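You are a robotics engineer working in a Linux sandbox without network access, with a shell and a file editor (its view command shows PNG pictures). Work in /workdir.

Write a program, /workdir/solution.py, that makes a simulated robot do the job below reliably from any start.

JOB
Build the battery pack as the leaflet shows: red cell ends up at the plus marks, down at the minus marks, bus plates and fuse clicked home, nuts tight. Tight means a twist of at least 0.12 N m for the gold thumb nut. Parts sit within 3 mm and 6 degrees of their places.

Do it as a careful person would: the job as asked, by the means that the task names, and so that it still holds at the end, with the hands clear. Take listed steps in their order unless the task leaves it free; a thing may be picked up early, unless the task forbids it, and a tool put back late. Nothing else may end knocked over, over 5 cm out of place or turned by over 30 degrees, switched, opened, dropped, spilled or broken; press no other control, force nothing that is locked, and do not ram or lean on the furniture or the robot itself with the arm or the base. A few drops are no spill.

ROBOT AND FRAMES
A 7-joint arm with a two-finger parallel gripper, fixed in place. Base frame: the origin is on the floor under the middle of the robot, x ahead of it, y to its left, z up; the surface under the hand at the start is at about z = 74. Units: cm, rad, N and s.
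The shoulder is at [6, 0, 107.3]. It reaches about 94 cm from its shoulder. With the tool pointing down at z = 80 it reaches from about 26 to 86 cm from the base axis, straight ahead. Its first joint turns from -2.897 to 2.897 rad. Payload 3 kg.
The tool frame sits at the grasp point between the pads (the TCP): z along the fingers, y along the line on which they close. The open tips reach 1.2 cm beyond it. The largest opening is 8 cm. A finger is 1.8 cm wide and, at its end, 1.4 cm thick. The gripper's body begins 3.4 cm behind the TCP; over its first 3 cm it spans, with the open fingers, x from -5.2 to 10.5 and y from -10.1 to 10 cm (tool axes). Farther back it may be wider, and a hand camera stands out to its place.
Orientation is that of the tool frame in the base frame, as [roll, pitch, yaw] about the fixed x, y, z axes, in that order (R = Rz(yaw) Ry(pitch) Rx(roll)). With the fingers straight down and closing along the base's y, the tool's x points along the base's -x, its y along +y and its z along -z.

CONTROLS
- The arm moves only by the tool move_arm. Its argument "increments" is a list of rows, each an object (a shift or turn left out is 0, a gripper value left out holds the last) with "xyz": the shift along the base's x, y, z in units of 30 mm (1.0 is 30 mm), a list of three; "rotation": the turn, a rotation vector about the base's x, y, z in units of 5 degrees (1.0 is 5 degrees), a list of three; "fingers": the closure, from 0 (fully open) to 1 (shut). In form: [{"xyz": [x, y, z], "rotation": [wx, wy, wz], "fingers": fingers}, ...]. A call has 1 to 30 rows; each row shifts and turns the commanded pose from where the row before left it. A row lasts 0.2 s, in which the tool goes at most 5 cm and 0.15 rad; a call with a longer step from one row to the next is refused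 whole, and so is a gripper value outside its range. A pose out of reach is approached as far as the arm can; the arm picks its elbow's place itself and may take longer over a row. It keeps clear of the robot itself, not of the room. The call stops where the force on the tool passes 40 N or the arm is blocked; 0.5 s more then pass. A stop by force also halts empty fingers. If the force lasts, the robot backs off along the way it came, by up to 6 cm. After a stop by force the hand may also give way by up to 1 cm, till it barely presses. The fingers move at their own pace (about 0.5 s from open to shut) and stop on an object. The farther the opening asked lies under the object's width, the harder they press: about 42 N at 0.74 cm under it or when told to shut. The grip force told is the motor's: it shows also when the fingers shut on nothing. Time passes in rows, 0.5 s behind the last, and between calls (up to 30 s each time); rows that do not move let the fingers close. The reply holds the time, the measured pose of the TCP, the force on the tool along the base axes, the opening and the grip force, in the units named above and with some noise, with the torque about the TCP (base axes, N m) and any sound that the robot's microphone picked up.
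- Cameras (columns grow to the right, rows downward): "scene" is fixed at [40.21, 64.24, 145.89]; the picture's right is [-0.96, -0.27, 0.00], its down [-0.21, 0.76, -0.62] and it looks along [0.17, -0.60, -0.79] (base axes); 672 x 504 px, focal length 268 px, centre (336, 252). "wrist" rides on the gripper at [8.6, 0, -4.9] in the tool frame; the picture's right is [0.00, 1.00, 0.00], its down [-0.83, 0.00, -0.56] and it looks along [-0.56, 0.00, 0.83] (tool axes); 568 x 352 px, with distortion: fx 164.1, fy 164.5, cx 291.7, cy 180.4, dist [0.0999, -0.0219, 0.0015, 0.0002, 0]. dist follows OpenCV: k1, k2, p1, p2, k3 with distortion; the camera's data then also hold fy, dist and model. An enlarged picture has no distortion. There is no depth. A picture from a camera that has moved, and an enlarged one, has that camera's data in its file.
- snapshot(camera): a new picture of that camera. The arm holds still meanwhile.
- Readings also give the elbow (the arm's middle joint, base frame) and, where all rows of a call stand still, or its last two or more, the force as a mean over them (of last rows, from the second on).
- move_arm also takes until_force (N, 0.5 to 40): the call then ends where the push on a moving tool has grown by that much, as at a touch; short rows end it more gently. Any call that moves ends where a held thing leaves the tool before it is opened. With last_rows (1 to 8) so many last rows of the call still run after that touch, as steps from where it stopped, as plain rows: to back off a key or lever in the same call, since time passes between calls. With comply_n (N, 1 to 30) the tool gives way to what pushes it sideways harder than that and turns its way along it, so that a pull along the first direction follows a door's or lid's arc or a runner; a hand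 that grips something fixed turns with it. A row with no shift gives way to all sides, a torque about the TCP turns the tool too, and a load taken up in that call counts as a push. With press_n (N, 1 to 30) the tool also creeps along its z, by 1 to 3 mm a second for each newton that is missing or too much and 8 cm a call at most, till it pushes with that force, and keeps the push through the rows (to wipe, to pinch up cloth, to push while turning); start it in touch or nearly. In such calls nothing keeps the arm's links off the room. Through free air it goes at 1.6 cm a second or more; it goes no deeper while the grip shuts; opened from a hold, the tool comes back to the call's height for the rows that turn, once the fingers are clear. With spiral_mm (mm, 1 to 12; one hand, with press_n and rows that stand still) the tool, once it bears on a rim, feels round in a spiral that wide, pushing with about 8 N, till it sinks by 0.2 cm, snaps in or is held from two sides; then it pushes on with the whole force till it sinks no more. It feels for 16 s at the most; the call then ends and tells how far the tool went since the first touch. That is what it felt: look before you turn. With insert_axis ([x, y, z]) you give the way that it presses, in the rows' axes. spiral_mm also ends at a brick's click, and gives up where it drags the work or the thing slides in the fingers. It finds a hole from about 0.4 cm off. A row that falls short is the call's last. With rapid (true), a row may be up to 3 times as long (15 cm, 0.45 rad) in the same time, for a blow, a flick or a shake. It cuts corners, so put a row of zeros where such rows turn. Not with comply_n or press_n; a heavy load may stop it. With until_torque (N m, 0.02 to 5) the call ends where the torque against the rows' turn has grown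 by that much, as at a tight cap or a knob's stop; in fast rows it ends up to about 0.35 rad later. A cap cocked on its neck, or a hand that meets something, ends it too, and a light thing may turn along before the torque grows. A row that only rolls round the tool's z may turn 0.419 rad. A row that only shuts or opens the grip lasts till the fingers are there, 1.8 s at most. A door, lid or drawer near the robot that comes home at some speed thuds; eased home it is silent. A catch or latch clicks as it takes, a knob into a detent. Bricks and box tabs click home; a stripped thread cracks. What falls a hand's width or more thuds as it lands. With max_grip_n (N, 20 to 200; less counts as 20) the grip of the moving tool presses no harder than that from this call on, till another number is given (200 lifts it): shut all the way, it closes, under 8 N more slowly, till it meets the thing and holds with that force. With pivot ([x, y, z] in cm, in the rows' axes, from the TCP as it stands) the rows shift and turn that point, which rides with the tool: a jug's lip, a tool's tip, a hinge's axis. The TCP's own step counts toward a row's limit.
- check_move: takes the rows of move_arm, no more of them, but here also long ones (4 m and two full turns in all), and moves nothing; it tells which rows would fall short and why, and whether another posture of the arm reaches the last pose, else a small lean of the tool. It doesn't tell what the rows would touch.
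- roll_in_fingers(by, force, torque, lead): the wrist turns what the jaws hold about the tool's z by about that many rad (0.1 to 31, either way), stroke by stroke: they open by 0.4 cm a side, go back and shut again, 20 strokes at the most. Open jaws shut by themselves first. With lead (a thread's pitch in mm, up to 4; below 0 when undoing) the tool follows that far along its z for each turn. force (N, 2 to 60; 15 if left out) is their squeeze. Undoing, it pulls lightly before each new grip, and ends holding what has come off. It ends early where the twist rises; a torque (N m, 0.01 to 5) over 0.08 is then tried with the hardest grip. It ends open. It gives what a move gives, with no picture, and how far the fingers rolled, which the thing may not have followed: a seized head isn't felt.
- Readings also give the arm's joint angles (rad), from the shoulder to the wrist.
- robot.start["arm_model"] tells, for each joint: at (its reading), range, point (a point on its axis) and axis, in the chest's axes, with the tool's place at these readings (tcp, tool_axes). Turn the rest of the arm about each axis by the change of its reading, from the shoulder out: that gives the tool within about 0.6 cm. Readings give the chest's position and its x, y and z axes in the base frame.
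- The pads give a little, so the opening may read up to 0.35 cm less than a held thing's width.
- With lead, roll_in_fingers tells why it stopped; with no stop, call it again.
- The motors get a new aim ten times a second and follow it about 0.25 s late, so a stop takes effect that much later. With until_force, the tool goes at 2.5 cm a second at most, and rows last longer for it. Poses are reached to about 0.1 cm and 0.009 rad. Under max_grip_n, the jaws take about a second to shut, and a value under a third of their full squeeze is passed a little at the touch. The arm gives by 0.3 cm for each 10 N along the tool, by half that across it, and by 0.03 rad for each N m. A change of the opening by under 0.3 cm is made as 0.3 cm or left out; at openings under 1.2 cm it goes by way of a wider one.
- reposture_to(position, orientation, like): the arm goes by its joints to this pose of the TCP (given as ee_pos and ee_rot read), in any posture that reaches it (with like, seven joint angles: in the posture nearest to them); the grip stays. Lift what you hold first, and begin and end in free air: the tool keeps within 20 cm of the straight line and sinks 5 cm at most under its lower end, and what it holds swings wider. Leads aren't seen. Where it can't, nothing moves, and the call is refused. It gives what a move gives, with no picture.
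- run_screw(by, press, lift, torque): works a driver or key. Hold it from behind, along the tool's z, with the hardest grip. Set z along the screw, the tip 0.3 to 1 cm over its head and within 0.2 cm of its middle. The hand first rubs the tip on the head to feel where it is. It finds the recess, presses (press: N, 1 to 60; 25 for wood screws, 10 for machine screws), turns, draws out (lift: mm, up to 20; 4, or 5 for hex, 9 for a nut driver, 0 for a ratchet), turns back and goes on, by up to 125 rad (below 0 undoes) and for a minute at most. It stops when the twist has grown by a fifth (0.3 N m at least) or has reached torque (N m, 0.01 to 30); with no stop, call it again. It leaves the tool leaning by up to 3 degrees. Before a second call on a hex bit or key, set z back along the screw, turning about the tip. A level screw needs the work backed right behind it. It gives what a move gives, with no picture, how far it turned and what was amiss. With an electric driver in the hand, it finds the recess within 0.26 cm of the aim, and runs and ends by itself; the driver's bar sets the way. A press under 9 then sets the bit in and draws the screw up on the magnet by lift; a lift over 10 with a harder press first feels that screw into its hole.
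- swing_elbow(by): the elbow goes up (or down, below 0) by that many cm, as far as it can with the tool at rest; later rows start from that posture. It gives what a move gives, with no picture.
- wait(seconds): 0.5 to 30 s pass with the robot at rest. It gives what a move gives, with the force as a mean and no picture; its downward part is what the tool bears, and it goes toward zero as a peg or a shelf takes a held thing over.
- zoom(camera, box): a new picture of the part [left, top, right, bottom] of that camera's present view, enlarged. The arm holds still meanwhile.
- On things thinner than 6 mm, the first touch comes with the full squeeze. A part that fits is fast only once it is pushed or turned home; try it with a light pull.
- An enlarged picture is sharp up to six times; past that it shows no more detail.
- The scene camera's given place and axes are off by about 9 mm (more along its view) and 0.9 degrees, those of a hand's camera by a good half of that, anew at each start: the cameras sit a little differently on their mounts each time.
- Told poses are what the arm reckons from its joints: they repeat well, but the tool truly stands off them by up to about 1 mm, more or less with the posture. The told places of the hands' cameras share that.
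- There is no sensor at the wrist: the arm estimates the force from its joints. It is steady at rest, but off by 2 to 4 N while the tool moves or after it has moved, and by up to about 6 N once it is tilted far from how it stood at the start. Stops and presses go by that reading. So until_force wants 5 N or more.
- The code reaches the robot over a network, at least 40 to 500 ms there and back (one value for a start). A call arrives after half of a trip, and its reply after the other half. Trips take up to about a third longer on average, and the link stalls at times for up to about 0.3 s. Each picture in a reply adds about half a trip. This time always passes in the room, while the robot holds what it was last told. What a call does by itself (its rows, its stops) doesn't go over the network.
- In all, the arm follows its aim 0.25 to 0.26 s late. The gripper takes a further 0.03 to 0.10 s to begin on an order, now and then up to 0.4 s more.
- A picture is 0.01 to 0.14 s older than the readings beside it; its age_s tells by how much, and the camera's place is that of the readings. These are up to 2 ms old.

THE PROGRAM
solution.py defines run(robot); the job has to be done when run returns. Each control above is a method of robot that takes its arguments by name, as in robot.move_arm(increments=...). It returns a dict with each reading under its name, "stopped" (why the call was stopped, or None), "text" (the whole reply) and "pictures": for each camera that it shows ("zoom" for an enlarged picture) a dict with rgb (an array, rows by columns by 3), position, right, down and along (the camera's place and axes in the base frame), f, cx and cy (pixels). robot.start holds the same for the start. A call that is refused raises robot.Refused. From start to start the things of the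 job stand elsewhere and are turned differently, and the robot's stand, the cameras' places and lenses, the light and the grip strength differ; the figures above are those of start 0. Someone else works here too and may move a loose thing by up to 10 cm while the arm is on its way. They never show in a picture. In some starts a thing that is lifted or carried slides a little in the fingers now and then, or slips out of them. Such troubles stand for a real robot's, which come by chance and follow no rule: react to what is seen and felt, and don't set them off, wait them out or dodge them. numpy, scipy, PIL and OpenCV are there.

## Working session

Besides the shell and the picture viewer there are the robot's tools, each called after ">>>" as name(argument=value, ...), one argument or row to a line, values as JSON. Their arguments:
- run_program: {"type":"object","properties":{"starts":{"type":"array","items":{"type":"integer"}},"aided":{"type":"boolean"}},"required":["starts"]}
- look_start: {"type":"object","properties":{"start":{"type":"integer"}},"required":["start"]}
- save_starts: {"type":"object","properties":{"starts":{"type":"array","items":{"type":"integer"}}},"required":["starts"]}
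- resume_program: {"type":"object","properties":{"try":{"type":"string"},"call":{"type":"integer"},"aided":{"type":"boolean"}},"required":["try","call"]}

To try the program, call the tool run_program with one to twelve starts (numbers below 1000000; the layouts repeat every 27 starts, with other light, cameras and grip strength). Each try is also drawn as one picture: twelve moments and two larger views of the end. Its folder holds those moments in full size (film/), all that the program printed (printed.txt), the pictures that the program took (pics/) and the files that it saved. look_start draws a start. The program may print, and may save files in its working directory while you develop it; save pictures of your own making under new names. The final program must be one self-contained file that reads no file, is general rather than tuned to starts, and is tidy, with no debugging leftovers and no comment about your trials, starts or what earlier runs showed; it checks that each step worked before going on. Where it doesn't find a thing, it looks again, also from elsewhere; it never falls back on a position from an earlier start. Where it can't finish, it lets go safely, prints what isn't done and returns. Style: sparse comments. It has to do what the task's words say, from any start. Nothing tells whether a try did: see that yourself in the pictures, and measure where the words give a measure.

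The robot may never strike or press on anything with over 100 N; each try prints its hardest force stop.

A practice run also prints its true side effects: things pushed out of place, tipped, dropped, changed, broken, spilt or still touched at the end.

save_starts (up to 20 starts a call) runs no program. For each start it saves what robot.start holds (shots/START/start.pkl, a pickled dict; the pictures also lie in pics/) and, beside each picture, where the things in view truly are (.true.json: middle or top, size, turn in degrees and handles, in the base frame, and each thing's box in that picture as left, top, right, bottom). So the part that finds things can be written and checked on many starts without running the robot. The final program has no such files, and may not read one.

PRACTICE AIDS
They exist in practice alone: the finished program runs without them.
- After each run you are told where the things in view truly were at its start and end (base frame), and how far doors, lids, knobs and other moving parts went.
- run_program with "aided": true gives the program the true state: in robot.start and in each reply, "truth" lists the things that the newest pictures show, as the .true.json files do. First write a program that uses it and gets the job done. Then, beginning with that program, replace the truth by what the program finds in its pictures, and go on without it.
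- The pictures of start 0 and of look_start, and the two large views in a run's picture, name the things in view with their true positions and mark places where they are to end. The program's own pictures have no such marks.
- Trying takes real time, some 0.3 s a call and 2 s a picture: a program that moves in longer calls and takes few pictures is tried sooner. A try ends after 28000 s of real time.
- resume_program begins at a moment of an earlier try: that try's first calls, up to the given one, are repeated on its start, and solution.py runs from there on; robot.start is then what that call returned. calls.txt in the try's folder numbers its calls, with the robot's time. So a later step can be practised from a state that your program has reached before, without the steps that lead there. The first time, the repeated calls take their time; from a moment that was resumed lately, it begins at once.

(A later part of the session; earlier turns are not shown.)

```bash
cd /workdir; cat src/f_job.py
```

```text
# ---------------------------------------------------------------- the job

SEARCH_BOX, SURVEY_BOX = (100, 0, 480, 235), (112, 4, 472, 226)
STOCK = {CELL: 8, SPACER: 1, PLATE: 2, LID: 1, NUT: 2, FUSE: 1}
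# The heights at which a part may land on the pack, by what went in last.
DECKS = {HOLDER: (RIM_Z,), CELL: (RIM_Z, 7.9), SPACER: (7.9, 8.45), PLATE: (8.1,),
         LID: (9.58, FUSE_Z), NUT: (9.58, FUSE_Z)}


@dataclass(eq=False)
class Slot:
    """A place in the pack, in the holder's frame."""
    name: str
    shape: Shape
    T: np.ndarray
    entry: float            # how far above its seat the part first meets the pack
    setbacks: int = 0
    tried: bool = False
    clicks: int = 0         # those heard before the part went in
    tight: bool = False
    done: bool = False


def slots():
    """The places of the pack in the leaflet's order."""
    result = []
    for red_up in (True, False):
        for x, y in product(COLUMNS[not red_up::2], (1.25, -1.25)):
            T = shift(x, y, CELL_Z + 3.5) @ spin(x=0 if red_up else PI)
            result.append(Slot(f"red-{'up' if red_up else 'down'} cell at ({x}, {y})", CELL, T, RIM_Z - CELL_Z))
    result.append(Slot("spacer", SPACER, shift(z=SPACER_Z), POST_Z - SPACER_Z))
    result += [Slot(f"bus plate {k + 1}", PLATE, shift(x, 0, PLATE_Z), 0.6) for k, x in enumerate(PEGS)]
    result.append(Slot("lid", LID, shift(z=LID_Z), POST_Z - LID_Z))
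    result += [Slot(f"nut {k + 1}", NUT, shift(x, 0, NUT_Z), POST_Z - NUT_Z) for k, x in enumerate(POSTS)]
    result.append(Slot("fuse", FUSE, shift(SOCKET, 0, FUSE_Z), 1.25))
    return result


def faces(thing, T):
    """Whether a thing stands the same way up as the pose."""
    return thing.T[:3, 2] @ T[:3, 2] > 0.8


class Job:
    def __init__(self, robot):
        self.arm = Arm(robot)
        self.lens = robot.start["pictures"]["wrist"]
        self.mount = np.eye(4)
        self.wood = None
        self.holder = None
        self.slots = slots()
        self.fixtures, self.loose = [], []
        self.spots = []
        self.held = None        # the shape and grasp of what is in the fingers
        self.stale = True

    # -- what is known

    @property
    def bench(self):
        return self.holder.T[2, 3]

    def seat(self, slot):
        return self.holder.T @ slot.T

    def pack(self):
        return [self.holder] + [Thing(s.shape, self.seat(s)) for s in self.slots if s.done]

    def things(self, without=None):
        return [t for t in self.pack() + self.fixtures + self.loose if t is not without]

    def visible(self, without=None):
        """The things of known looks, less the plates once the lid is on."""
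        covered = any(s.done and s.shape is LID for s in self.slots)
        return [t for t in self.things(without) if t.shape.colours and not (covered and t.shape is PLATE)]

    def neighbours(self, thing):
        return [t for t in self.visible(thing) if apart(t.T, thing.T) < 22]

    def room(self, without=None):
        return Room(self.holder.T[:3, 3], self.things(without))

    def hand(self):
        return fingers(self.arm.T, self.arm.opening)

    def in_hand(self):
        shape, grasp = self.held
        return Thing(shape, self.arm.T @ grasp.held)

    # -- moving about

    def route(self, start, goal, room, held):
        load = np.zeros((0, 3))
        if held:
            load = place(held[1].held, np.vstack([skin(s, 0.7) for s in held[0].solids]))
        return room.route(start, goal, self.arm.opening, load)

    def travel(self, goal, room=None):
        room = room or self.room()
        route = self.route(self.arm.T, goal, room, self.held)
        if route and not self.arm.reaches(route):
            self.arm.straighten()
            route = self.route(self.arm.T, goal, room, self.held)
        if route is None:
            raise Setback("no free way for the hand")
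        self.arm.travel(route, 3.0 if self.held else 4.0)

    # -- looking

    def view(self, box):
        view = View(self.arm.picture(box), self.wood, self.mount)
        view.explain(self.hand(), range(KNOWN))
        return view

    def zoom(self, points, pad):
        """An enlarged picture of some points and what is round them."""
        q = place(inv(self.arm.T @ CAMERA @ self.mount), points)
        q = (q[:, None] + level(ring(0, 0, pad, 8), 0)).reshape(-1, 3)
        xy = q[:, :2] / np.maximum(q[:, 2:], 1)
        r2 = np.minimum((xy ** 2).sum(1, keepdims=True), 2.5)
        k1, k2 = self.lens["dist"][:2]
        uv = xy * (1 + k1 * r2 + k2 * r2 ** 2) * self.lens["f"] + (self.lens["cx"], self.lens["cy"])
        size = np.array(self.lens["rgb"].shape[1::-1])
        half = size * np.clip((np.ptp(uv, axis=0) / size).max(), 1 / 5, 0.75) / 2
        middle = np.clip((uv.min(0) + uv.max(0)) / 2, half, size - half)
        return self.view(np.r_[middle - half, middle + half])

    def look_at(self, thing, like, others, distance):
        """Goes to a pose, turned much like a given one, with a clear view of a thing."""
        room = self.room()
        points = thing.middle + 0.8 * (thing.corners - thing.middle)
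        points = points[points[:, 2] > thing.middle[2] - 0.5]
        options = []
        for yaw, lean, far in product(np.arange(12) * PI / 6, (0, -0.3, -0.55, 0.3), (distance, distance + 5)):
            T = tool(thing.middle, heading(-like[:2, 0]) + yaw, lean) @ shift(0.8, 0, -far)
            eye = place(T, CAMERA[:3, 3])
            steep = np.arctan2(norm((eye - thing.middle)[:2]), eye[2] - thing.middle[2])
            cost = strain(T) + norm(rotvec(T @ inv(like))) + 12 * max(0.4 - steep, 0) + 0.1 * far
            if cost < np.inf:
                options.append((cost, T, eye))
        best = (np.inf, None)
        for cost, T, eye in sorted(options, key=lambda o: o[0]):
            if cost < best[0] and room.cost(T, 8, 8) < np.inf:
                best = min(best, (cost + 8 * hidden(points, eye, others, 0.1).mean(), T), key=lambda b: b[0])
        if best[1] is None:
            raise Setback(f"no place to look at the {thing.shape.name} from")
        self.travel(best[1], room)
        return self.zoom(thing.corners, 1.5)

    def find_holder(self):
        """Sweeps the bench for the holder, then calibrates the camera on it."""
        arm = self.arm
        scene = arm.robot.start["pictures"]["scene"]
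        ahead = scene["position"] + scene["along"] * (BENCH_Z - scene["position"][2]) / scene["along"][2]
        first = heading(ahead[:2] - SHOULDER[:2])
        for radius, turn in product((46, 58, 52), (0, 0.6, -0.6, 1.2, -1.2, 1.8, -1.8)):
            try:
                if abs(first + turn) < 2 and self.spot_holder(from_polar((radius, first + turn, HIGH, 0, 0, 0))):
                    return True
            except Setback as setback:
                print(setback)
                arm.straighten()
        return False

    def spot_holder(self, T):
        self.arm.grip(8)
        self.glide(T)
        picture = self.arm.picture(SEARCH_BOX)
        self.wood = wood_colour(picture["rgb"])
        if self.wood is None:
            return False
        self.holder = find_holder(View(picture, self.wood, self.mount), BENCH_Z)
        return self.holder is not None and self.calibrate()

    def glide(self, goal):
        """A move well above the bench."""
        a, b = to_polar(self.arm.T), to_polar(goal)
        across = [from_polar(np.r_[p[:2], max(a[2], b[2]), p[3:]]) for p in np.linspace(a, b, 12)]
        self.arm.travel([self.arm.T, *across, goal], 4.0)

    def calibrate(self):
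        views = []
        ahead = heading(self.holder.T[:2, 3] - SHOULDER[:2])
        for turn, side in ((0, 7), (0, -7), (-1.4, 0), (1.57, 0), (3.0, 0)):
            T = tool(self.holder.T[:3, 3] + 19 * UP, ahead + turn) @ shift(y=side)
            self.glide(T)
            views.append(self.zoom(place(self.holder.T, level(rect(0, 0, 7, 2.7), 4)), 3.5))
        result = calibrate(self.holder, views)
        if result is None:
            return False
        mount, holder, jig = result
        red = plus_columns(holder, views) > 0.3
        if red[1]:
            holder.T, red = holder.T @ spin(z=PI), red[::-1]
        if list(red) != [True, False, True, False]:
            return False
        self.mount, self.holder, self.fixtures = mount, holder, [jig]
        self.wood = np.median([w for w in (self.wood, *(v.wood for v in views)) if w is not None], axis=0)
        self.touch_post()
        return True

    def touch_post(self):
        """Ties the heights that the camera sees to those that the fingers feel."""
        arm = self.arm
        tip = place(self.holder.T, (POSTS[0], 0, POST_Z))
        arm.grip(0)
        self.glide(tool(tip + (TIP + 2) * UP, heading(tip[:2] - SHOULDER[:2])) @ shift(y=0.5))
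        if arm.lower(tip[2] + TIP - 1.5, 6, 0.15):
            error = arm.T[2, 3] + 0.03 - TIP - tip[2]
            DEBUG("touch", error)
            self.mount = inv(CAMERA) @ shift(z=-error) @ CAMERA @ self.mount
            for thing in (self.holder, *self.fixtures):
                thing.T = shift(z=error) @ thing.T
        arm.rise(4)

    def survey(self, wide=False):
        """Finds all that is not yet in the pack."""
        centre = self.holder.T[:3, 3]
        ahead = self.holder.T[:3, 1] * np.sign(self.holder.T[:2, 1] @ (centre - SHOULDER)[:2])
        frame = pose(centre, (0, 0, heading(ahead)))
        sides = (-45, -27, -9, 9, 27, 45) if wide else (-27, -9, 9, 27)
        if self.arm.twisted:
            self.arm.straighten()
        self.arm.grip(8)
        views = []
        for k, u in enumerate((-15, -3, 9)):
            for v in sides[::(-1) ** k]:
                for back in range(0, 30, 3):
                    T = tool(place(frame, (u - back, v, 23 + 2 * wide)), heading(ahead) + 0.3 * wide)
                    if strain(T) < np.inf:
                        self.travel(T)
                        views.append(self.view(SURVEY_BOX))
                        break
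        self.read_survey(views, frame, wide)

    def read_survey(self, views, frame, wide):
        ahead = frame[:3, 0]
        grid = bench_grid(frame, (-28, 36), (-58, 58) if wide else (-44, 44), 0.35)
        bare = np.uint8(sum(v.read(v.bare, grid, False) for v in views) > 1)
        shut = np.zeros(grid.shape[:2], np.uint8)
        blobs = backdrop(views, grid, (grid - frame[:3, 3]) @ ahead > 16)
        self.fixtures = [t for t in self.fixtures if t.shape in (JIG, TRAY, STAND) or not blobs]
        for blob in blobs:
            foot = cv2.convexHull(grid[blob][:, :2].astype(np.float32))[:, 0]
            top = [level(foot + 15 * ahead[:2] + s * frame[:2, 1], self.bench + 30) for s in (-3, 3)]
            wall = Solid(np.vstack([level(foot, self.bench), level(foot, self.bench + 1), *top]))
            self.fixtures.append(Thing(Shape("leaflet", [wall], [], []), np.eye(4)))
            cv2.fillConvexPoly(shut, cv2.convexHull(np.argwhere(blob)[:, ::-1].astype(np.int32)), 1)
        shut = cv2.dilate(shut, np.ones((7, 5))) > 0
        self.loose = []
        for thing, view in product(self.visible(), views):
            view.explain(thing, [RED] * (thing is self.holder))
        deck = bench_grid(self.holder.T, (-7, 7), (-3.5, 3.5), 0.35)
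        decks = [(deck + (height - 0.4) * UP, None) for height in DECKS[self.pack()[-1].shape]]
        for group in ((TRAY,), (CELL,), (LID,), (PLATE, FUSE), (SPACER,), (STAND,), (NUT,), (FUSE,)):
            self.seek(group, views, [(grid, shut)] + decks * (group[0] in STOCK))
        clear = cv2.distanceTransform(np.pad(bare, 1), cv2.DIST_L2, 5)[1:-1, 1:-1] * 0.35
        self.spots = [(grid[i, j], clear[i, j]) for i, j in np.argwhere(clear > 3.5) if i % 9 == 0 and j % 9 == 0]
        self.stale = False
        DEBUG("survey", self, views)

    def missing(self, shape):
        return STOCK.get(shape, 1) - sum(t.shape is shape for t in self.things())

    def seek(self, shapes, views, grids):
        for thing in detect({shape: self.missing(shape) for shape in shapes}, views, grids, self.visible()):
            (self.loose if thing.shape in STOCK else self.fixtures).append(thing)

    def relook(self, thing, like):
        """Checks from close by that a loose thing is where it was, and refines its pose."""
        self.arm.grip(8)
        others = self.neighbours(thing)
        view = self.look_at(thing, like, others, 9 + 0.8 * thing.shape.radius)
        for other in others:
            view.explain(other)
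        others.append(self.hand())
        guesses = [colour_search(thing, [view], (0.8, 0.8, 0, 0, 0, 0.15)), thing]
        if thing.shape is NUT:
            floor = thing.corners[:, 2].min() - floor_under(thing.middle, others) if self.on_pack(thing) else self.bench
            grid = bench_grid(shift(*thing.middle[:2], floor), (-3, 3), (-3, 3), 0.2)
            guesses += [t for t, _ in candidates(NUT, [view], grid, 1, others)]

        def refit(guess):
            return refine(guess, [view], resting_spread(guess), others, reaches=(12, 8, 6, 4, 3, 2))

        jitter = np.sign(resting_spread(thing)) * (0.5, 0.5, 0, 0, 0, 0.1)
        fitted, support = retried(max(map(refit, guesses), key=support_of), 0.72, pose(thing.middle), jitter, refit)
        DEBUG("relook", view, fitted, support, colour_merit(fitted, [view]), thing, others)
        if support < 0.45 or colour_merit(fitted, [view]) <= 0:
            raise Setback(f"the {thing.shape.name} is no longer where it was seen")
        thing.T = fitted.T

    def still_there(self, thing):
        """A last look at a thing from just above it."""
        view = self.zoom(thing.corners, 0.7)
        others = [self.hand()] + self.neighbours(thing)
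        if len(view.edge_samples(thing, others)) < 25:
            return True
        fitted, support = refine(thing, [view], resting_spread(thing), others, reaches=(16, 10, 6, 4, 3, 2))
        DEBUG("near", view, fitted, support, colours_agree(thing, view, others), thing, others)
        return apart(fitted.T, thing.T) < 0.4 and support > (0.35 if colours_agree(thing, view, others) else 0.5)

    def measure_held(self):
        """Finds how the part really sits in the fingers."""
        shape, grasp = self.held
        T, thing = self.arm.T, self.in_hand()
        if abs(self.arm.opening - grasp.width + 0.08) > 0.4:
            raise Setback(f"the {shape.name} is not properly in the fingers")
        view = self.zoom(thing.corners, 0.7)
        others = [self.hand()] + self.neighbours(thing)
        points, colours = probes_of(thing)
        shown = (colours != AROUND) & (view.colours(points) != KNOWN) & ~hidden(points, view.eye, others[1:], 0.1)
        # A part that slides does so downward, or it swings about the line between the pads.
        frame = pose(T[:3, 3], (0, 0, heading(T[:2, 1]) - PI / 2))
        guesses = [thing, edge_search(thing, view, others, frame, (0, 0.12, 0.3, 0, 0.03, 0))]
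        for reach in (0, 0.6) if shown.any() else ():
            step = hunt(lambda P, s: EVIDENCE[colours[shown], view.colours(P)].sum(1) - 3 * abs(s).sum(1),
< truncated lines 320-438 >
..., goals, room)[:8]:
            there = self.route(self.arm.T, grasp.T, room, None)
            onward = self.route(grasp.T, T, room, (thing.shape, grasp))
            if there and onward and all(map(self.arm.reaches, (there, there[:-2:6] + there[-2:] + onward[1:]))):
                return cost, grasp, T, goal
        return None

    def pick(self, thing, goals, worst=ROUGH):
        """Picks a thing up for one of the goals; returns that goal."""
        arm, room = self.arm, self.room(thing)
        if arm.twisted:
            arm.straighten()
        plan = self.choose(thing, goals, room, worst)
        for _ in range(2):
            if plan:
                self.relook(thing, plan[1].T)
                plan = self.choose(thing, goals, room, worst)
            if plan is None:
                return None
            _, grasp, _, goal = plan
            DEBUG("plan", thing, plan)
            near = shift(z=max(thing.corners[:, 2].max() - grasp.T[2, 3] + TIP + 0.3, 0) + 0.7) @ grasp.T
            arm.grip(grasp.opening)
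            self.travel(near, room)
            arm.settle(near, 0.1)
            if self.still_there(thing):
                break
            arm.rise(3)
        else:
            raise Setback(f"the {thing.shape.name} is not between the fingers")
        if not arm.descend(grasp.T[2, 3]):
            raise Setback(f"the fingers met something above the {thing.shape.name}")
        if arm.state["stopped"]:
            arm.rise(0.1)
        now = arm.T
        # Squeezed hard, the tips of the fuse's blades would lodge in a pad.
        arm.grip(grasp.width - 0.2 if thing.shape is FUSE and grasp.width > 3 else 0)
        self.loose.remove(thing)
        if not grasp.width - 0.5 < arm.opening < grasp.span + 0.3:
            arm.grip(grasp.opening)
            raise Setback(f"the fingers did not close on the {thing.shape.name}")
        if arm.opening > grasp.width + 0.2:
            grasp.width, grasp.held = arm.opening + 0.08, inv(grasp.T) @ thing.T
        grasp.held = inv(grasp.T) @ shift(z=grasp.T[2, 3] - now[2, 3]) @ grasp.T @ grasp.held
        self.held = thing.shape, grasp
        arm.rise(2.2, 0.8)
        self.measure_held()
        return goal

    def line_up(self, goal, height, room):
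        """Brings the held part to a height over its goal, and corrects for how it sits."""
        arm, (shape, grasp) = self.arm, self.held
        hover = max(height + 0.8, np.ptp(place(goal, shape.corners)[:, 2]) + 0.8)
        T = goal @ inv(grasp.held)
        for _ in range(3):
            self.travel(shift(z=hover) @ T, room)
            before = self.in_hand().corners
            if not self.measure_held():
                raise Setback(f"can't make out the {shape.name} in the fingers")
            T = goal @ inv(grasp.held)
            if room.cost(shift(z=height) @ T, grasp.width, grasp.width) == np.inf:
                raise Setback(f"the {shape.name} has turned too far in the fingers")
            if abs(self.in_hand().corners - before).max() < 0.5:
                break
        arm.settle(shift(z=hover) @ T, 0.1)
        if not arm.descend(T[2, 3] + height):
            raise Setback(f"something is in the way of the {shape.name}")
        arm.settle(shift(z=height) @ T)
        return T

    def let_go(self, rise=3.0):
        self.arm.grip(self.held[1].width + RELEASE)
        self.held = None
        self.arm.rise(rise, 1.2)

    def put_down(self, goal):
        shape, room = self.held[0], self.room()
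        T = self.line_up(goal, 1.0, room)
        if not self.arm.lower(T[2, 3] - 0.5, 6, 0.25) or self.arm.T[2, 3] > T[2, 3] + 0.6:
            raise Setback(f"the {shape.name} did not come to rest as expected")
        self.arm.rise(0.05)
        thing = Thing(shape, goal)
        self.let_go(max(thing.corners[:, 2].max() - T[2, 3], 0) + 2.5)
        self.loose.append(thing)
        self.stale |= shape is NUT or not self.still_there(thing)

    def move_aside(self, thing, wanted):
        """Puts a thing on bare bench: the wanted way up if it can, else as it is or on its side."""
        rests = sorted(thing.shape.rests, key=lambda rest: abs(rest[2, 2] - wanted[2, 2]))
        for rest in rests[:2]:
            goal = self.pick(thing, self.resting_places(thing, rest, wanted))
            if goal is not None:
                self.put_down(goal)
                return True
        return False

    def blockers(self, thing):
        """The fewest loose things that stand in the way of grasping a thing."""
        centre = self.holder.T[:3, 3]
        rooms = [(t, Room(centre, [t])) for t in self.neighbours(thing) if t in self.loose]
        options = [(grasp.cost, [t for t, room in rooms if room.cost(grasp.T, grasp.width, grasp.opening) == np.inf])
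                   for grasp in grasps(thing, Room(centre, self.pack() + self.fixtures))[:40]]
        return min(options, key=lambda o: o[0] + 3 * len(o[1]), default=(0, []))[1]

    def free(self, thing, wanted, depth=2):
        """Moves a thing aside, or else one that is in the way of it."""
        if self.move_aside(thing, wanted):
            return True
        return depth > 0 and any(self.free(t, t.T, depth - 1) for t in self.blockers(thing))

    def insert(self, slot, goal):
        """Lowers the held part into its place; feels for the way in where it meets a rim."""
        arm = self.arm
        short = goal[2, 3] - self.seat(slot)[2, 3]
        enough = {CELL: slot.entry - 0.6, PLATE: 0.3, NUT: 0.68, FUSE: 0.8}.get(slot.shape, 0.35)
        slot.tried, slot.clicks = True, arm.clicks
        for _ in range(2):
            T = self.line_up(goal, slot.entry - short + 0.6, self.room())
            seat = T[2, 3] - short
            arm.lower(T[2, 3] if short and slot.shape is not NUT else seat - 0.4, 8, 0.25)
            if arm.T[2, 3] - seat > enough:
                DEBUG("blocked", arm.T[2, 3] - seat)
                arm.feel(10, 3)
                if arm.T[2, 3] - seat > enough:
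                    arm.lower(T[2, 3], 12, 0.25)
            least = 0.25 if slot.shape is FUSE and not self.fast(slot) else -0.5
            if least < arm.T[2, 3] - seat <= enough and apart(arm.T, T) < 0.5:
                break
            if slot.shape in (SPACER, LID):
                # Canted on a post it would lift the holder, unless it is first let settle.
                arm.grip(arm.opening + 0.5)
                arm.grip(0)
            arm.rise(seat + slot.entry + 0.6 - arm.T[2, 3], 1.0)
        else:
            raise Setback(f"the {slot.shape.name} does not go in")
        DEBUG("in", arm.T[2, 3] - seat)
        if slot.shape is NUT:
            return self.tighten(slot)
        if slot.shape in (PLATE, FUSE) and not short:
            arm.lower(seat - 2, 27, 0.1)
            DEBUG("pressed", arm.T[2, 3] - seat)
            arm.rise(0.05)
        self.let_go()

    def over(self, slot, height):
        """The best upright pose of the hand over a slot."""
        room, seat = self.room(), self.seat(slot)
        poses = [tool(seat[:3, 3] + height * UP, heading(seat[:2, 0]) + k * PI / 2) for k in range(4)]
        return min(poses, key=lambda T: room.cost(T, self.arm.opening, self.arm.opening) + abs(to_polar(T)[3] - 0.5))

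    def press_home(self, slot, force):
        arm = self.arm
        top = slot.shape.corners[:, 2].max() + TIP
        T = self.over(slot, top + slot.entry + 1)
        self.travel(shift(z=1.5) @ T)
        arm.grip(0)
        arm.settle(T, 0.1)
        arm.lower(self.seat(slot)[2, 3] + top - 2.5, force if slot.shape in (PLATE, FUSE) else 15, 0.1)
        DEBUG("pressed home", arm.T[2, 3] - self.seat(slot)[2, 3] - top)
        arm.rise(3)

    def tighten(self, slot):
        arm = self.arm
        T = self.over(slot, 0.5 + 0.3 + TIP)
        if not self.held or tilt(arm.T @ DOWN) > 0.03:
            if self.held:
                self.let_go(2)
            arm.grip(3)
            self.travel(shift(z=2) @ T)
            arm.settle(shift(z=2) @ T)
            arm.lower(T[2, 3])
        self.held = None
        for _ in range(5):
            arm.call("roll_in_fingers", by=31, force=15, torque=0.2, lead=0.8)
            text = arm.state["text"]
            if "rose to the torque" in text or "hold nothing" in text:
                break
        DEBUG("tight", arm.T[2, 3] - self.seat(slot)[2, 3] - TIP)
        arm.grip(3)
        arm.rise(3)
        slot.tight = "rose to the torque" in text

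    def fast(self, slot):
        """Whether the slot's part has clicked home or is tight, if it is of a kind that must."""
        return self.arm.clicks > slot.clicks if slot.shape in (PLATE, FUSE) else slot.tight or slot.shape is not NUT

    def finish(self, slot):
        """Checks that the slot's part is in its place, and makes it fast where it is not yet."""
        for force in (23, 28, 33, None):
            part = self.inspect(slot)
            if part is None:
                return False
            height = (part.T - self.seat(slot))[2, 3]
            slot.done = height < 0.27 and self.fast(slot)
            if slot.done:
                return True
            if force and slot.shape is NUT:
                self.tighten(slot)
            elif force:
                self.press_home(slot, force)
        if slot.shape is NUT or self.arm.clicks > slot.clicks:
            raise Setback("it does not go home")
        slot.tried = False
        self.loose.append(part)
        return True

    def fill(self, slot, worst):
        """One go at a slot: fetches a part for it and fits it, or makes one fit to be fetched."""
        if slot.tried and self.finish(slot):
            return
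        slot.tried = slot.tight = False
        if self.stale:
            self.survey(wide=slot.setbacks % 3 == 2)
        seat = self.seat(slot)
        if self.missing(slot.shape) and not any(t.shape is slot.shape and faces(t, seat) for t in self.loose):
            self.survey(wide=True)
        for thing in self.loose:
            if thing.shape is not slot.shape and self.on_pack(thing) and self.free(thing, np.eye(4)):
                return
        parts = sorted((t for t in self.loose if t.shape is slot.shape), key=lambda t: apart(t.T, seat))
        if not parts:
            raise Setback(f"no {slot.shape.name} in sight")
        ready = [t for t in parts if faces(t, seat) or slot.shape is not CELL]
        if self.on_pack(parts[0]):
            parts, ready = parts[:1], [t for t in ready if t is parts[0]]
        for thing in ready:
            goal = self.pick(thing, self.goals(slot), worst)
            if goal is not None:
                self.insert(slot, goal)
                if not self.finish(slot):
                    raise Setback("it is not in its place")
                return
        for thing in ready + sorted((t for t in parts if t not in ready), key=standing):
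            if self.free(thing, seat):
                return
        raise Setback(f"no way to take hold of a {slot.shape.name}")

    def on_pack(self, thing):
        return (abs(place(inv(self.holder.T), thing.middle)[:2]) < (7, 3.5)).all()

    def set_aside(self):
        """Carries what is in the fingers to bare bench, as near to a pose of rest as the hand can hold it."""
        arm, thing, room, grasp = self.arm, self.in_hand(), self.room(), self.held[1]
        arm.rise(max(self.bench + 12 - thing.corners[:, 2].min(), 0.5))
        options = [(50, shift(z=2.5) @ grasp.T)]
        for (cost, spot), yaw, lean in product(self.open_spots(thing), np.arange(12) * PI / 6, LEANS):
            T = tool((0, 0, 0), yaw, lean)
            load = Thing(thing.shape, T @ grasp.held)
            lowest = min(load.corners[:, 2].min(), place(T, finger_skin(grasp.width))[:, 2].min())
            T[:3, 3] = spot - (*load.middle[:2], lowest - 0.1)
            tipped = min(abs(tilt(load.T) - tilt(rest)) for rest in thing.shape.rests)
            options.append((cost + 20 * tipped + room.cost(T, grasp.width, grasp.width + RELEASE), shift(z=1.5) @ T))
        for cost, T in sorted(options, key=lambda o: o[0])[:12]:
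            route = cost < np.inf and self.route(arm.T, T, room, self.held)
            if route and arm.reaches(route):
                return arm.travel(route, 3.0)

    def recover(self):
        """Gets the hand empty and clear after a setback."""
        arm = self.arm
        for step in (self.set_aside, lambda: arm.lower(self.bench)):
            if self.held and arm.opening > 0.4:
                with suppress(Setback):
                    step()
        self.stale, self.held = True, None
        with suppress(Setback):
            arm.grip(arm.opening + RELEASE)
            arm.rise(max(self.bench + 16 - arm.T[2, 3], 1))

    def cornered(self, thing):
        """Whether a part will be hard to fetch once the pack has grown."""
        k = max(k for k, slot in enumerate(self.slots) if slot.shape is thing.shape)
        pack = [self.holder] + [Thing(s.shape, self.seat(s)) for s in self.slots[:k]]
        later = [t for t in self.loose if t.shape is not CELL and t is not thing
                 and any(t.shape is s.shape for s in self.slots[k:])]
        choices = grasps(thing, Room(self.holder.T[:3, 3], pack + self.fixtures + later))
        return not any(grasp.rank == FIRM and grasp.cost < 6 for grasp in choices)

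    def make_ready(self, thing):
        """Stands up a lying cell or moves a part out of a tight corner; tells whether it moved anything."""
        if thing.shape is not CELL:
            return self.cornered(thing) and self.free(thing, thing.T)
        red_up = sum(t.shape is CELL and t.T[2, 2] > 0.8 for t in self.loose) < 4
        return not standing(thing) and self.free(thing, spin(x=0 if red_up else PI), 2 * self.cornered(thing))

    def prepare(self):
        """Sorts the parts out while the holder is still low."""
        for _ in range(12):
            try:
                if self.stale:
                    self.survey()
                if not any(self.make_ready(thing) for thing in list(self.loose)):
                    return
            except Setback as setback:
                print(setback)
                self.recover()

    def assemble(self):
        for slot in self.slots:
            DEBUG("slot", self, slot)
            for attempt in range(25):
                try:
                    if not slot.done and slot.setbacks < 9:
                        self.fill(slot, AWKWARD if attempt % 3 == 2 else FIRM)
                except Setback as setback:
                    print(f"{slot.name}: {setback}")
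                    slot.setbacks += 1
                    self.recover()
            if not slot.done:
                return


def run(robot):
    job = Job(robot)
    if job.find_holder():
        job.prepare()
        job.assemble()
    left = [slot.name for slot in job.slots if not slot.done]
    print("Not done: " + "; ".join(left) if left else "The pack is built.")
```

```bash
cd /workdir; sed -n 318,440p src/f_job.py
```

```text
        for reach in (0, 0.6) if shown.any() else ():
            step = hunt(lambda P, s: EVIDENCE[colours[shown], view.colours(P)].sum(1) - 3 * abs(s).sum(1),
                        points[shown], frame, (reach, 0, 0.9, 0, 0.35, 0))
            guesses.append(Thing(shape, moved(thing.T, frame, step)))
        wide, fits = (20, 14, 9, 6, 4, 3, 2), []
        long = shape in (SPACER, LID)

        def refit(guess, reaches=wide, across=0.02, twist=0.005 * long):
            return refine(guess, [view], (across, 0.01, 0.1, twist, 0.02, twist), others, frame, reaches)

        for guess, reaches, across in product(guesses, (wide[3:], wide), (0, 0.02)):
            fit = refit(guess, reaches, across)
            ahead, aside = abs((fit[0].middle - thing.middle) @ frame[:3, :2]) * (not long)
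            doubt = min(1.5 * ahead, 0.2) + 2 * max(aside - 0.15, 0) + 0.03 * (guess is not thing)
            fits.append((fit, fit[1] - doubt))
        fitted, support = retried(max(fits, key=support_of)[0], 0.6, frame, (0.3, 0, 0.4, 0, 0.3, 0), refit)
        refit_freely = partial(refit, twist=0.02)
        twisted = retried(refit_freely(fitted), 0.6, frame, (0.3, 0, 0.4, 0.1, 0.3, 0.1), refit_freely)
        if twisted[1] > support + 0.1:
            fitted, support = twisted
        enough = 0.55
        if shape is FUSE:
            # Its blades mirror the bench and its depth shows poorly; the grasp tells more unless it has slid.
            enough = 0.45
            kept = refine(thing, [view], (0.05, 0, 0.1, 0, 0.02, 0), others, thing.T, wide[2:])
            if kept[1] > max(support - 0.22, 0.7 * support, enough):
                fitted, support = kept
        DEBUG("held", view, fitted, support, T, grasp, others)
        if support > enough:
            grasp.held = inv(T) @ fitted.T
        return support > enough

    def view_pack(self, turn):
        """A picture of the pack from one side, and what may hide it there."""
        self.arm.grip(8)
        azimuth = heading(self.holder.T[:2, 3] - SHOULDER[:2])
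        across = self.holder.T[:3, 1] * np.sign(np.cos(heading(self.holder.T[:2, 1]) - azimuth))
        self.travel(tool(place(self.holder.T, (0, 0, 19)), heading(across) + turn) @ shift(x=1.5))
        view = self.zoom(place(self.holder.T, np.vstack([level(rect(0, 0, 7, 2.7), z) for z in (2, 12)])), 0.8)
        return view, [self.hand()] + [t for t in self.loose if apart(t.T, self.holder.T) < 15]

    def inspect(self, slot):
        """Looks at the pack and updates its pose. Returns the slot's part, if it is there."""
        for turn in (0, 0.9, -0.9):
            view, others = self.view_pack(turn)
            pack = Thing(joined(self.pack(), self.holder.T), self.holder.T)
            part = Thing(slot.shape, self.seat(slot))
            pack, support = refine(pack, [view], (0.1, 0.1, 0, 0, 0, 0.02), others + [part])
            DEBUG("pack", view, pack, support, self.holder, others)
            if support > 0.5:
                self.holder.T = pack.T
            others += self.pack()
            seat, fits = self.seat(slot), []
            if slot.shape is CELL:
                foot = pose(seat[:3, 3] - 3.5 * UP)
                play = (0.01, 0.01, 0, 0.02, 0.02, 0)
                fits.append(refine(Thing(CELL, seat), [view], play, others, foot, (9, 6, 4, 3, 2)))
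            else:
                play = (0.01, 0.01, 0.2, 0.01, 0.01, 0.02 * (slot.shape.fold > 0))
                for height in np.arange(0, slot.entry + 0.1, 0.3):
                    fits.append(refine(Thing(slot.shape, shift(z=height) @ seat), [view], play, others))
            fits = [(t, s) for t, s in fits if apart(t.T, seat) < 0.3 and colours_agree(t, view, others)] or fits[:1]
            found, support = max(fits, key=lambda fit: fit[1] - 0.03 * (fit[0].T - seat)[2, 3])
            DEBUG("part", view, found, support, (found.T - seat)[:3, 3], others, colours_agree(found, view, others))
            if support > 0.6 and apart(found.T, seat) < 0.3 and colours_agree(found, view, others):
                return found
        return None

    # -- handling

    def goals(self, slot):
        """Poses at which the slot's part may be let go, with their costs."""
        goals = [(T, 0) for T in turned(self.seat(slot), slot.shape.fold)]
        if slot.shape is CELL:
            goals += [(shift(z=1.85) @ T, 3) for T, _ in goals]
        if slot.shape is FUSE:
            goals += [(shift(z=0.45) @ T, 1) for T, _ in goals]
        if slot.shape is NUT:
            goals = [(shift(z=0.45) @ T, 0) for T, _ in goals]
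        return goals

    def open_spots(self, thing):
        """A few places on bare bench with room for a thing and the hand, with their costs."""
        scored = []
        for spot, clear in self.spots:
            gaps = [norm((t.corners - spot)[:, :2], axis=1).min() for t in self.things(thing)]
            gap = min(clear + 2, *gaps) - thing.shape.radius * (thing.shape is not CELL)
            radius, away = (norm((spot - p)[:2]) for p in (SHOULDER, self.holder.T[:3, 3]))
            if gap > 3 and clear > thing.shape.radius:
                cost = 0.35 * max(11 - gap, 0) + 0.12 * max(abs(radius - 54) - 10, 0) + 0.12 * max(away - 28, 0)
                scored.append((cost + 0.03 * norm(spot - thing.middle) + RANDOM.uniform(0, 0.5), spot))
        chosen = []
        for cost, spot in sorted(scored, key=lambda s: s[0]):
            if len(chosen) < 4 and all(norm(spot - other) > 10 for _, other in chosen):
                chosen.append((cost, spot))
        return chosen

    def resting_places(self, thing, rest, wanted):
        """Poses on bare bench for a thing, with their costs."""
        square = heading(self.holder.T[:2, 0])
        upright = abs(rest[2, 2]) > 0.5
        round_ = thing.shape.fold == 0
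        tips = (0, -0.33, 0.33) if thing.shape is NUT else (0,)
        goals = [(pose(spot + 1.5 * abs(tip) * UP, (0, 0, square + k * PI / 6)) @ spin(y=tip) @ rest,
                  cost + 6 * abs(tip) + (0 if upright and round_ else 0.7 * (k % 3 > 0)))
                 for (cost, spot), k, tip in product(self.open_spots(thing), range(12), tips)]
        if upright:
            return goals
        # A thing on its side will be fetched with the fingers leaning steeply toward its foot.
        room, sign = self.room(thing), -1 if wanted[2, 2] < -0.5 else 1
        result = []
        for T, cost in goals:
            fetch = tool((*place(T, (0, 0, 1.4 * sign))[:2], self.bench + 1.75), heading(sign * T[:2, 2]), 0.82)
            cost += 2 * room.cost(fetch, 2.1, 4.2)
            result += [(rolled, cost) for rolled in turned(T, thing.shape.fold) if cost < np.inf]
        return result

    def choose(self, thing, goals, room, worst):
        """The best grasp (of the worst rank allowed or better) and landing that the arm can really reach."""
        choices = [grasp for grasp in grasps(thing, room) if grasp.rank <= worst]
        for cost, grasp, T, goal in plans(choices, goals, room)[:8]:
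            there = self.route(self.arm.T, grasp.T, room, None)
            onward = self.route(grasp.T, T, room, (thing.shape, grasp))
```

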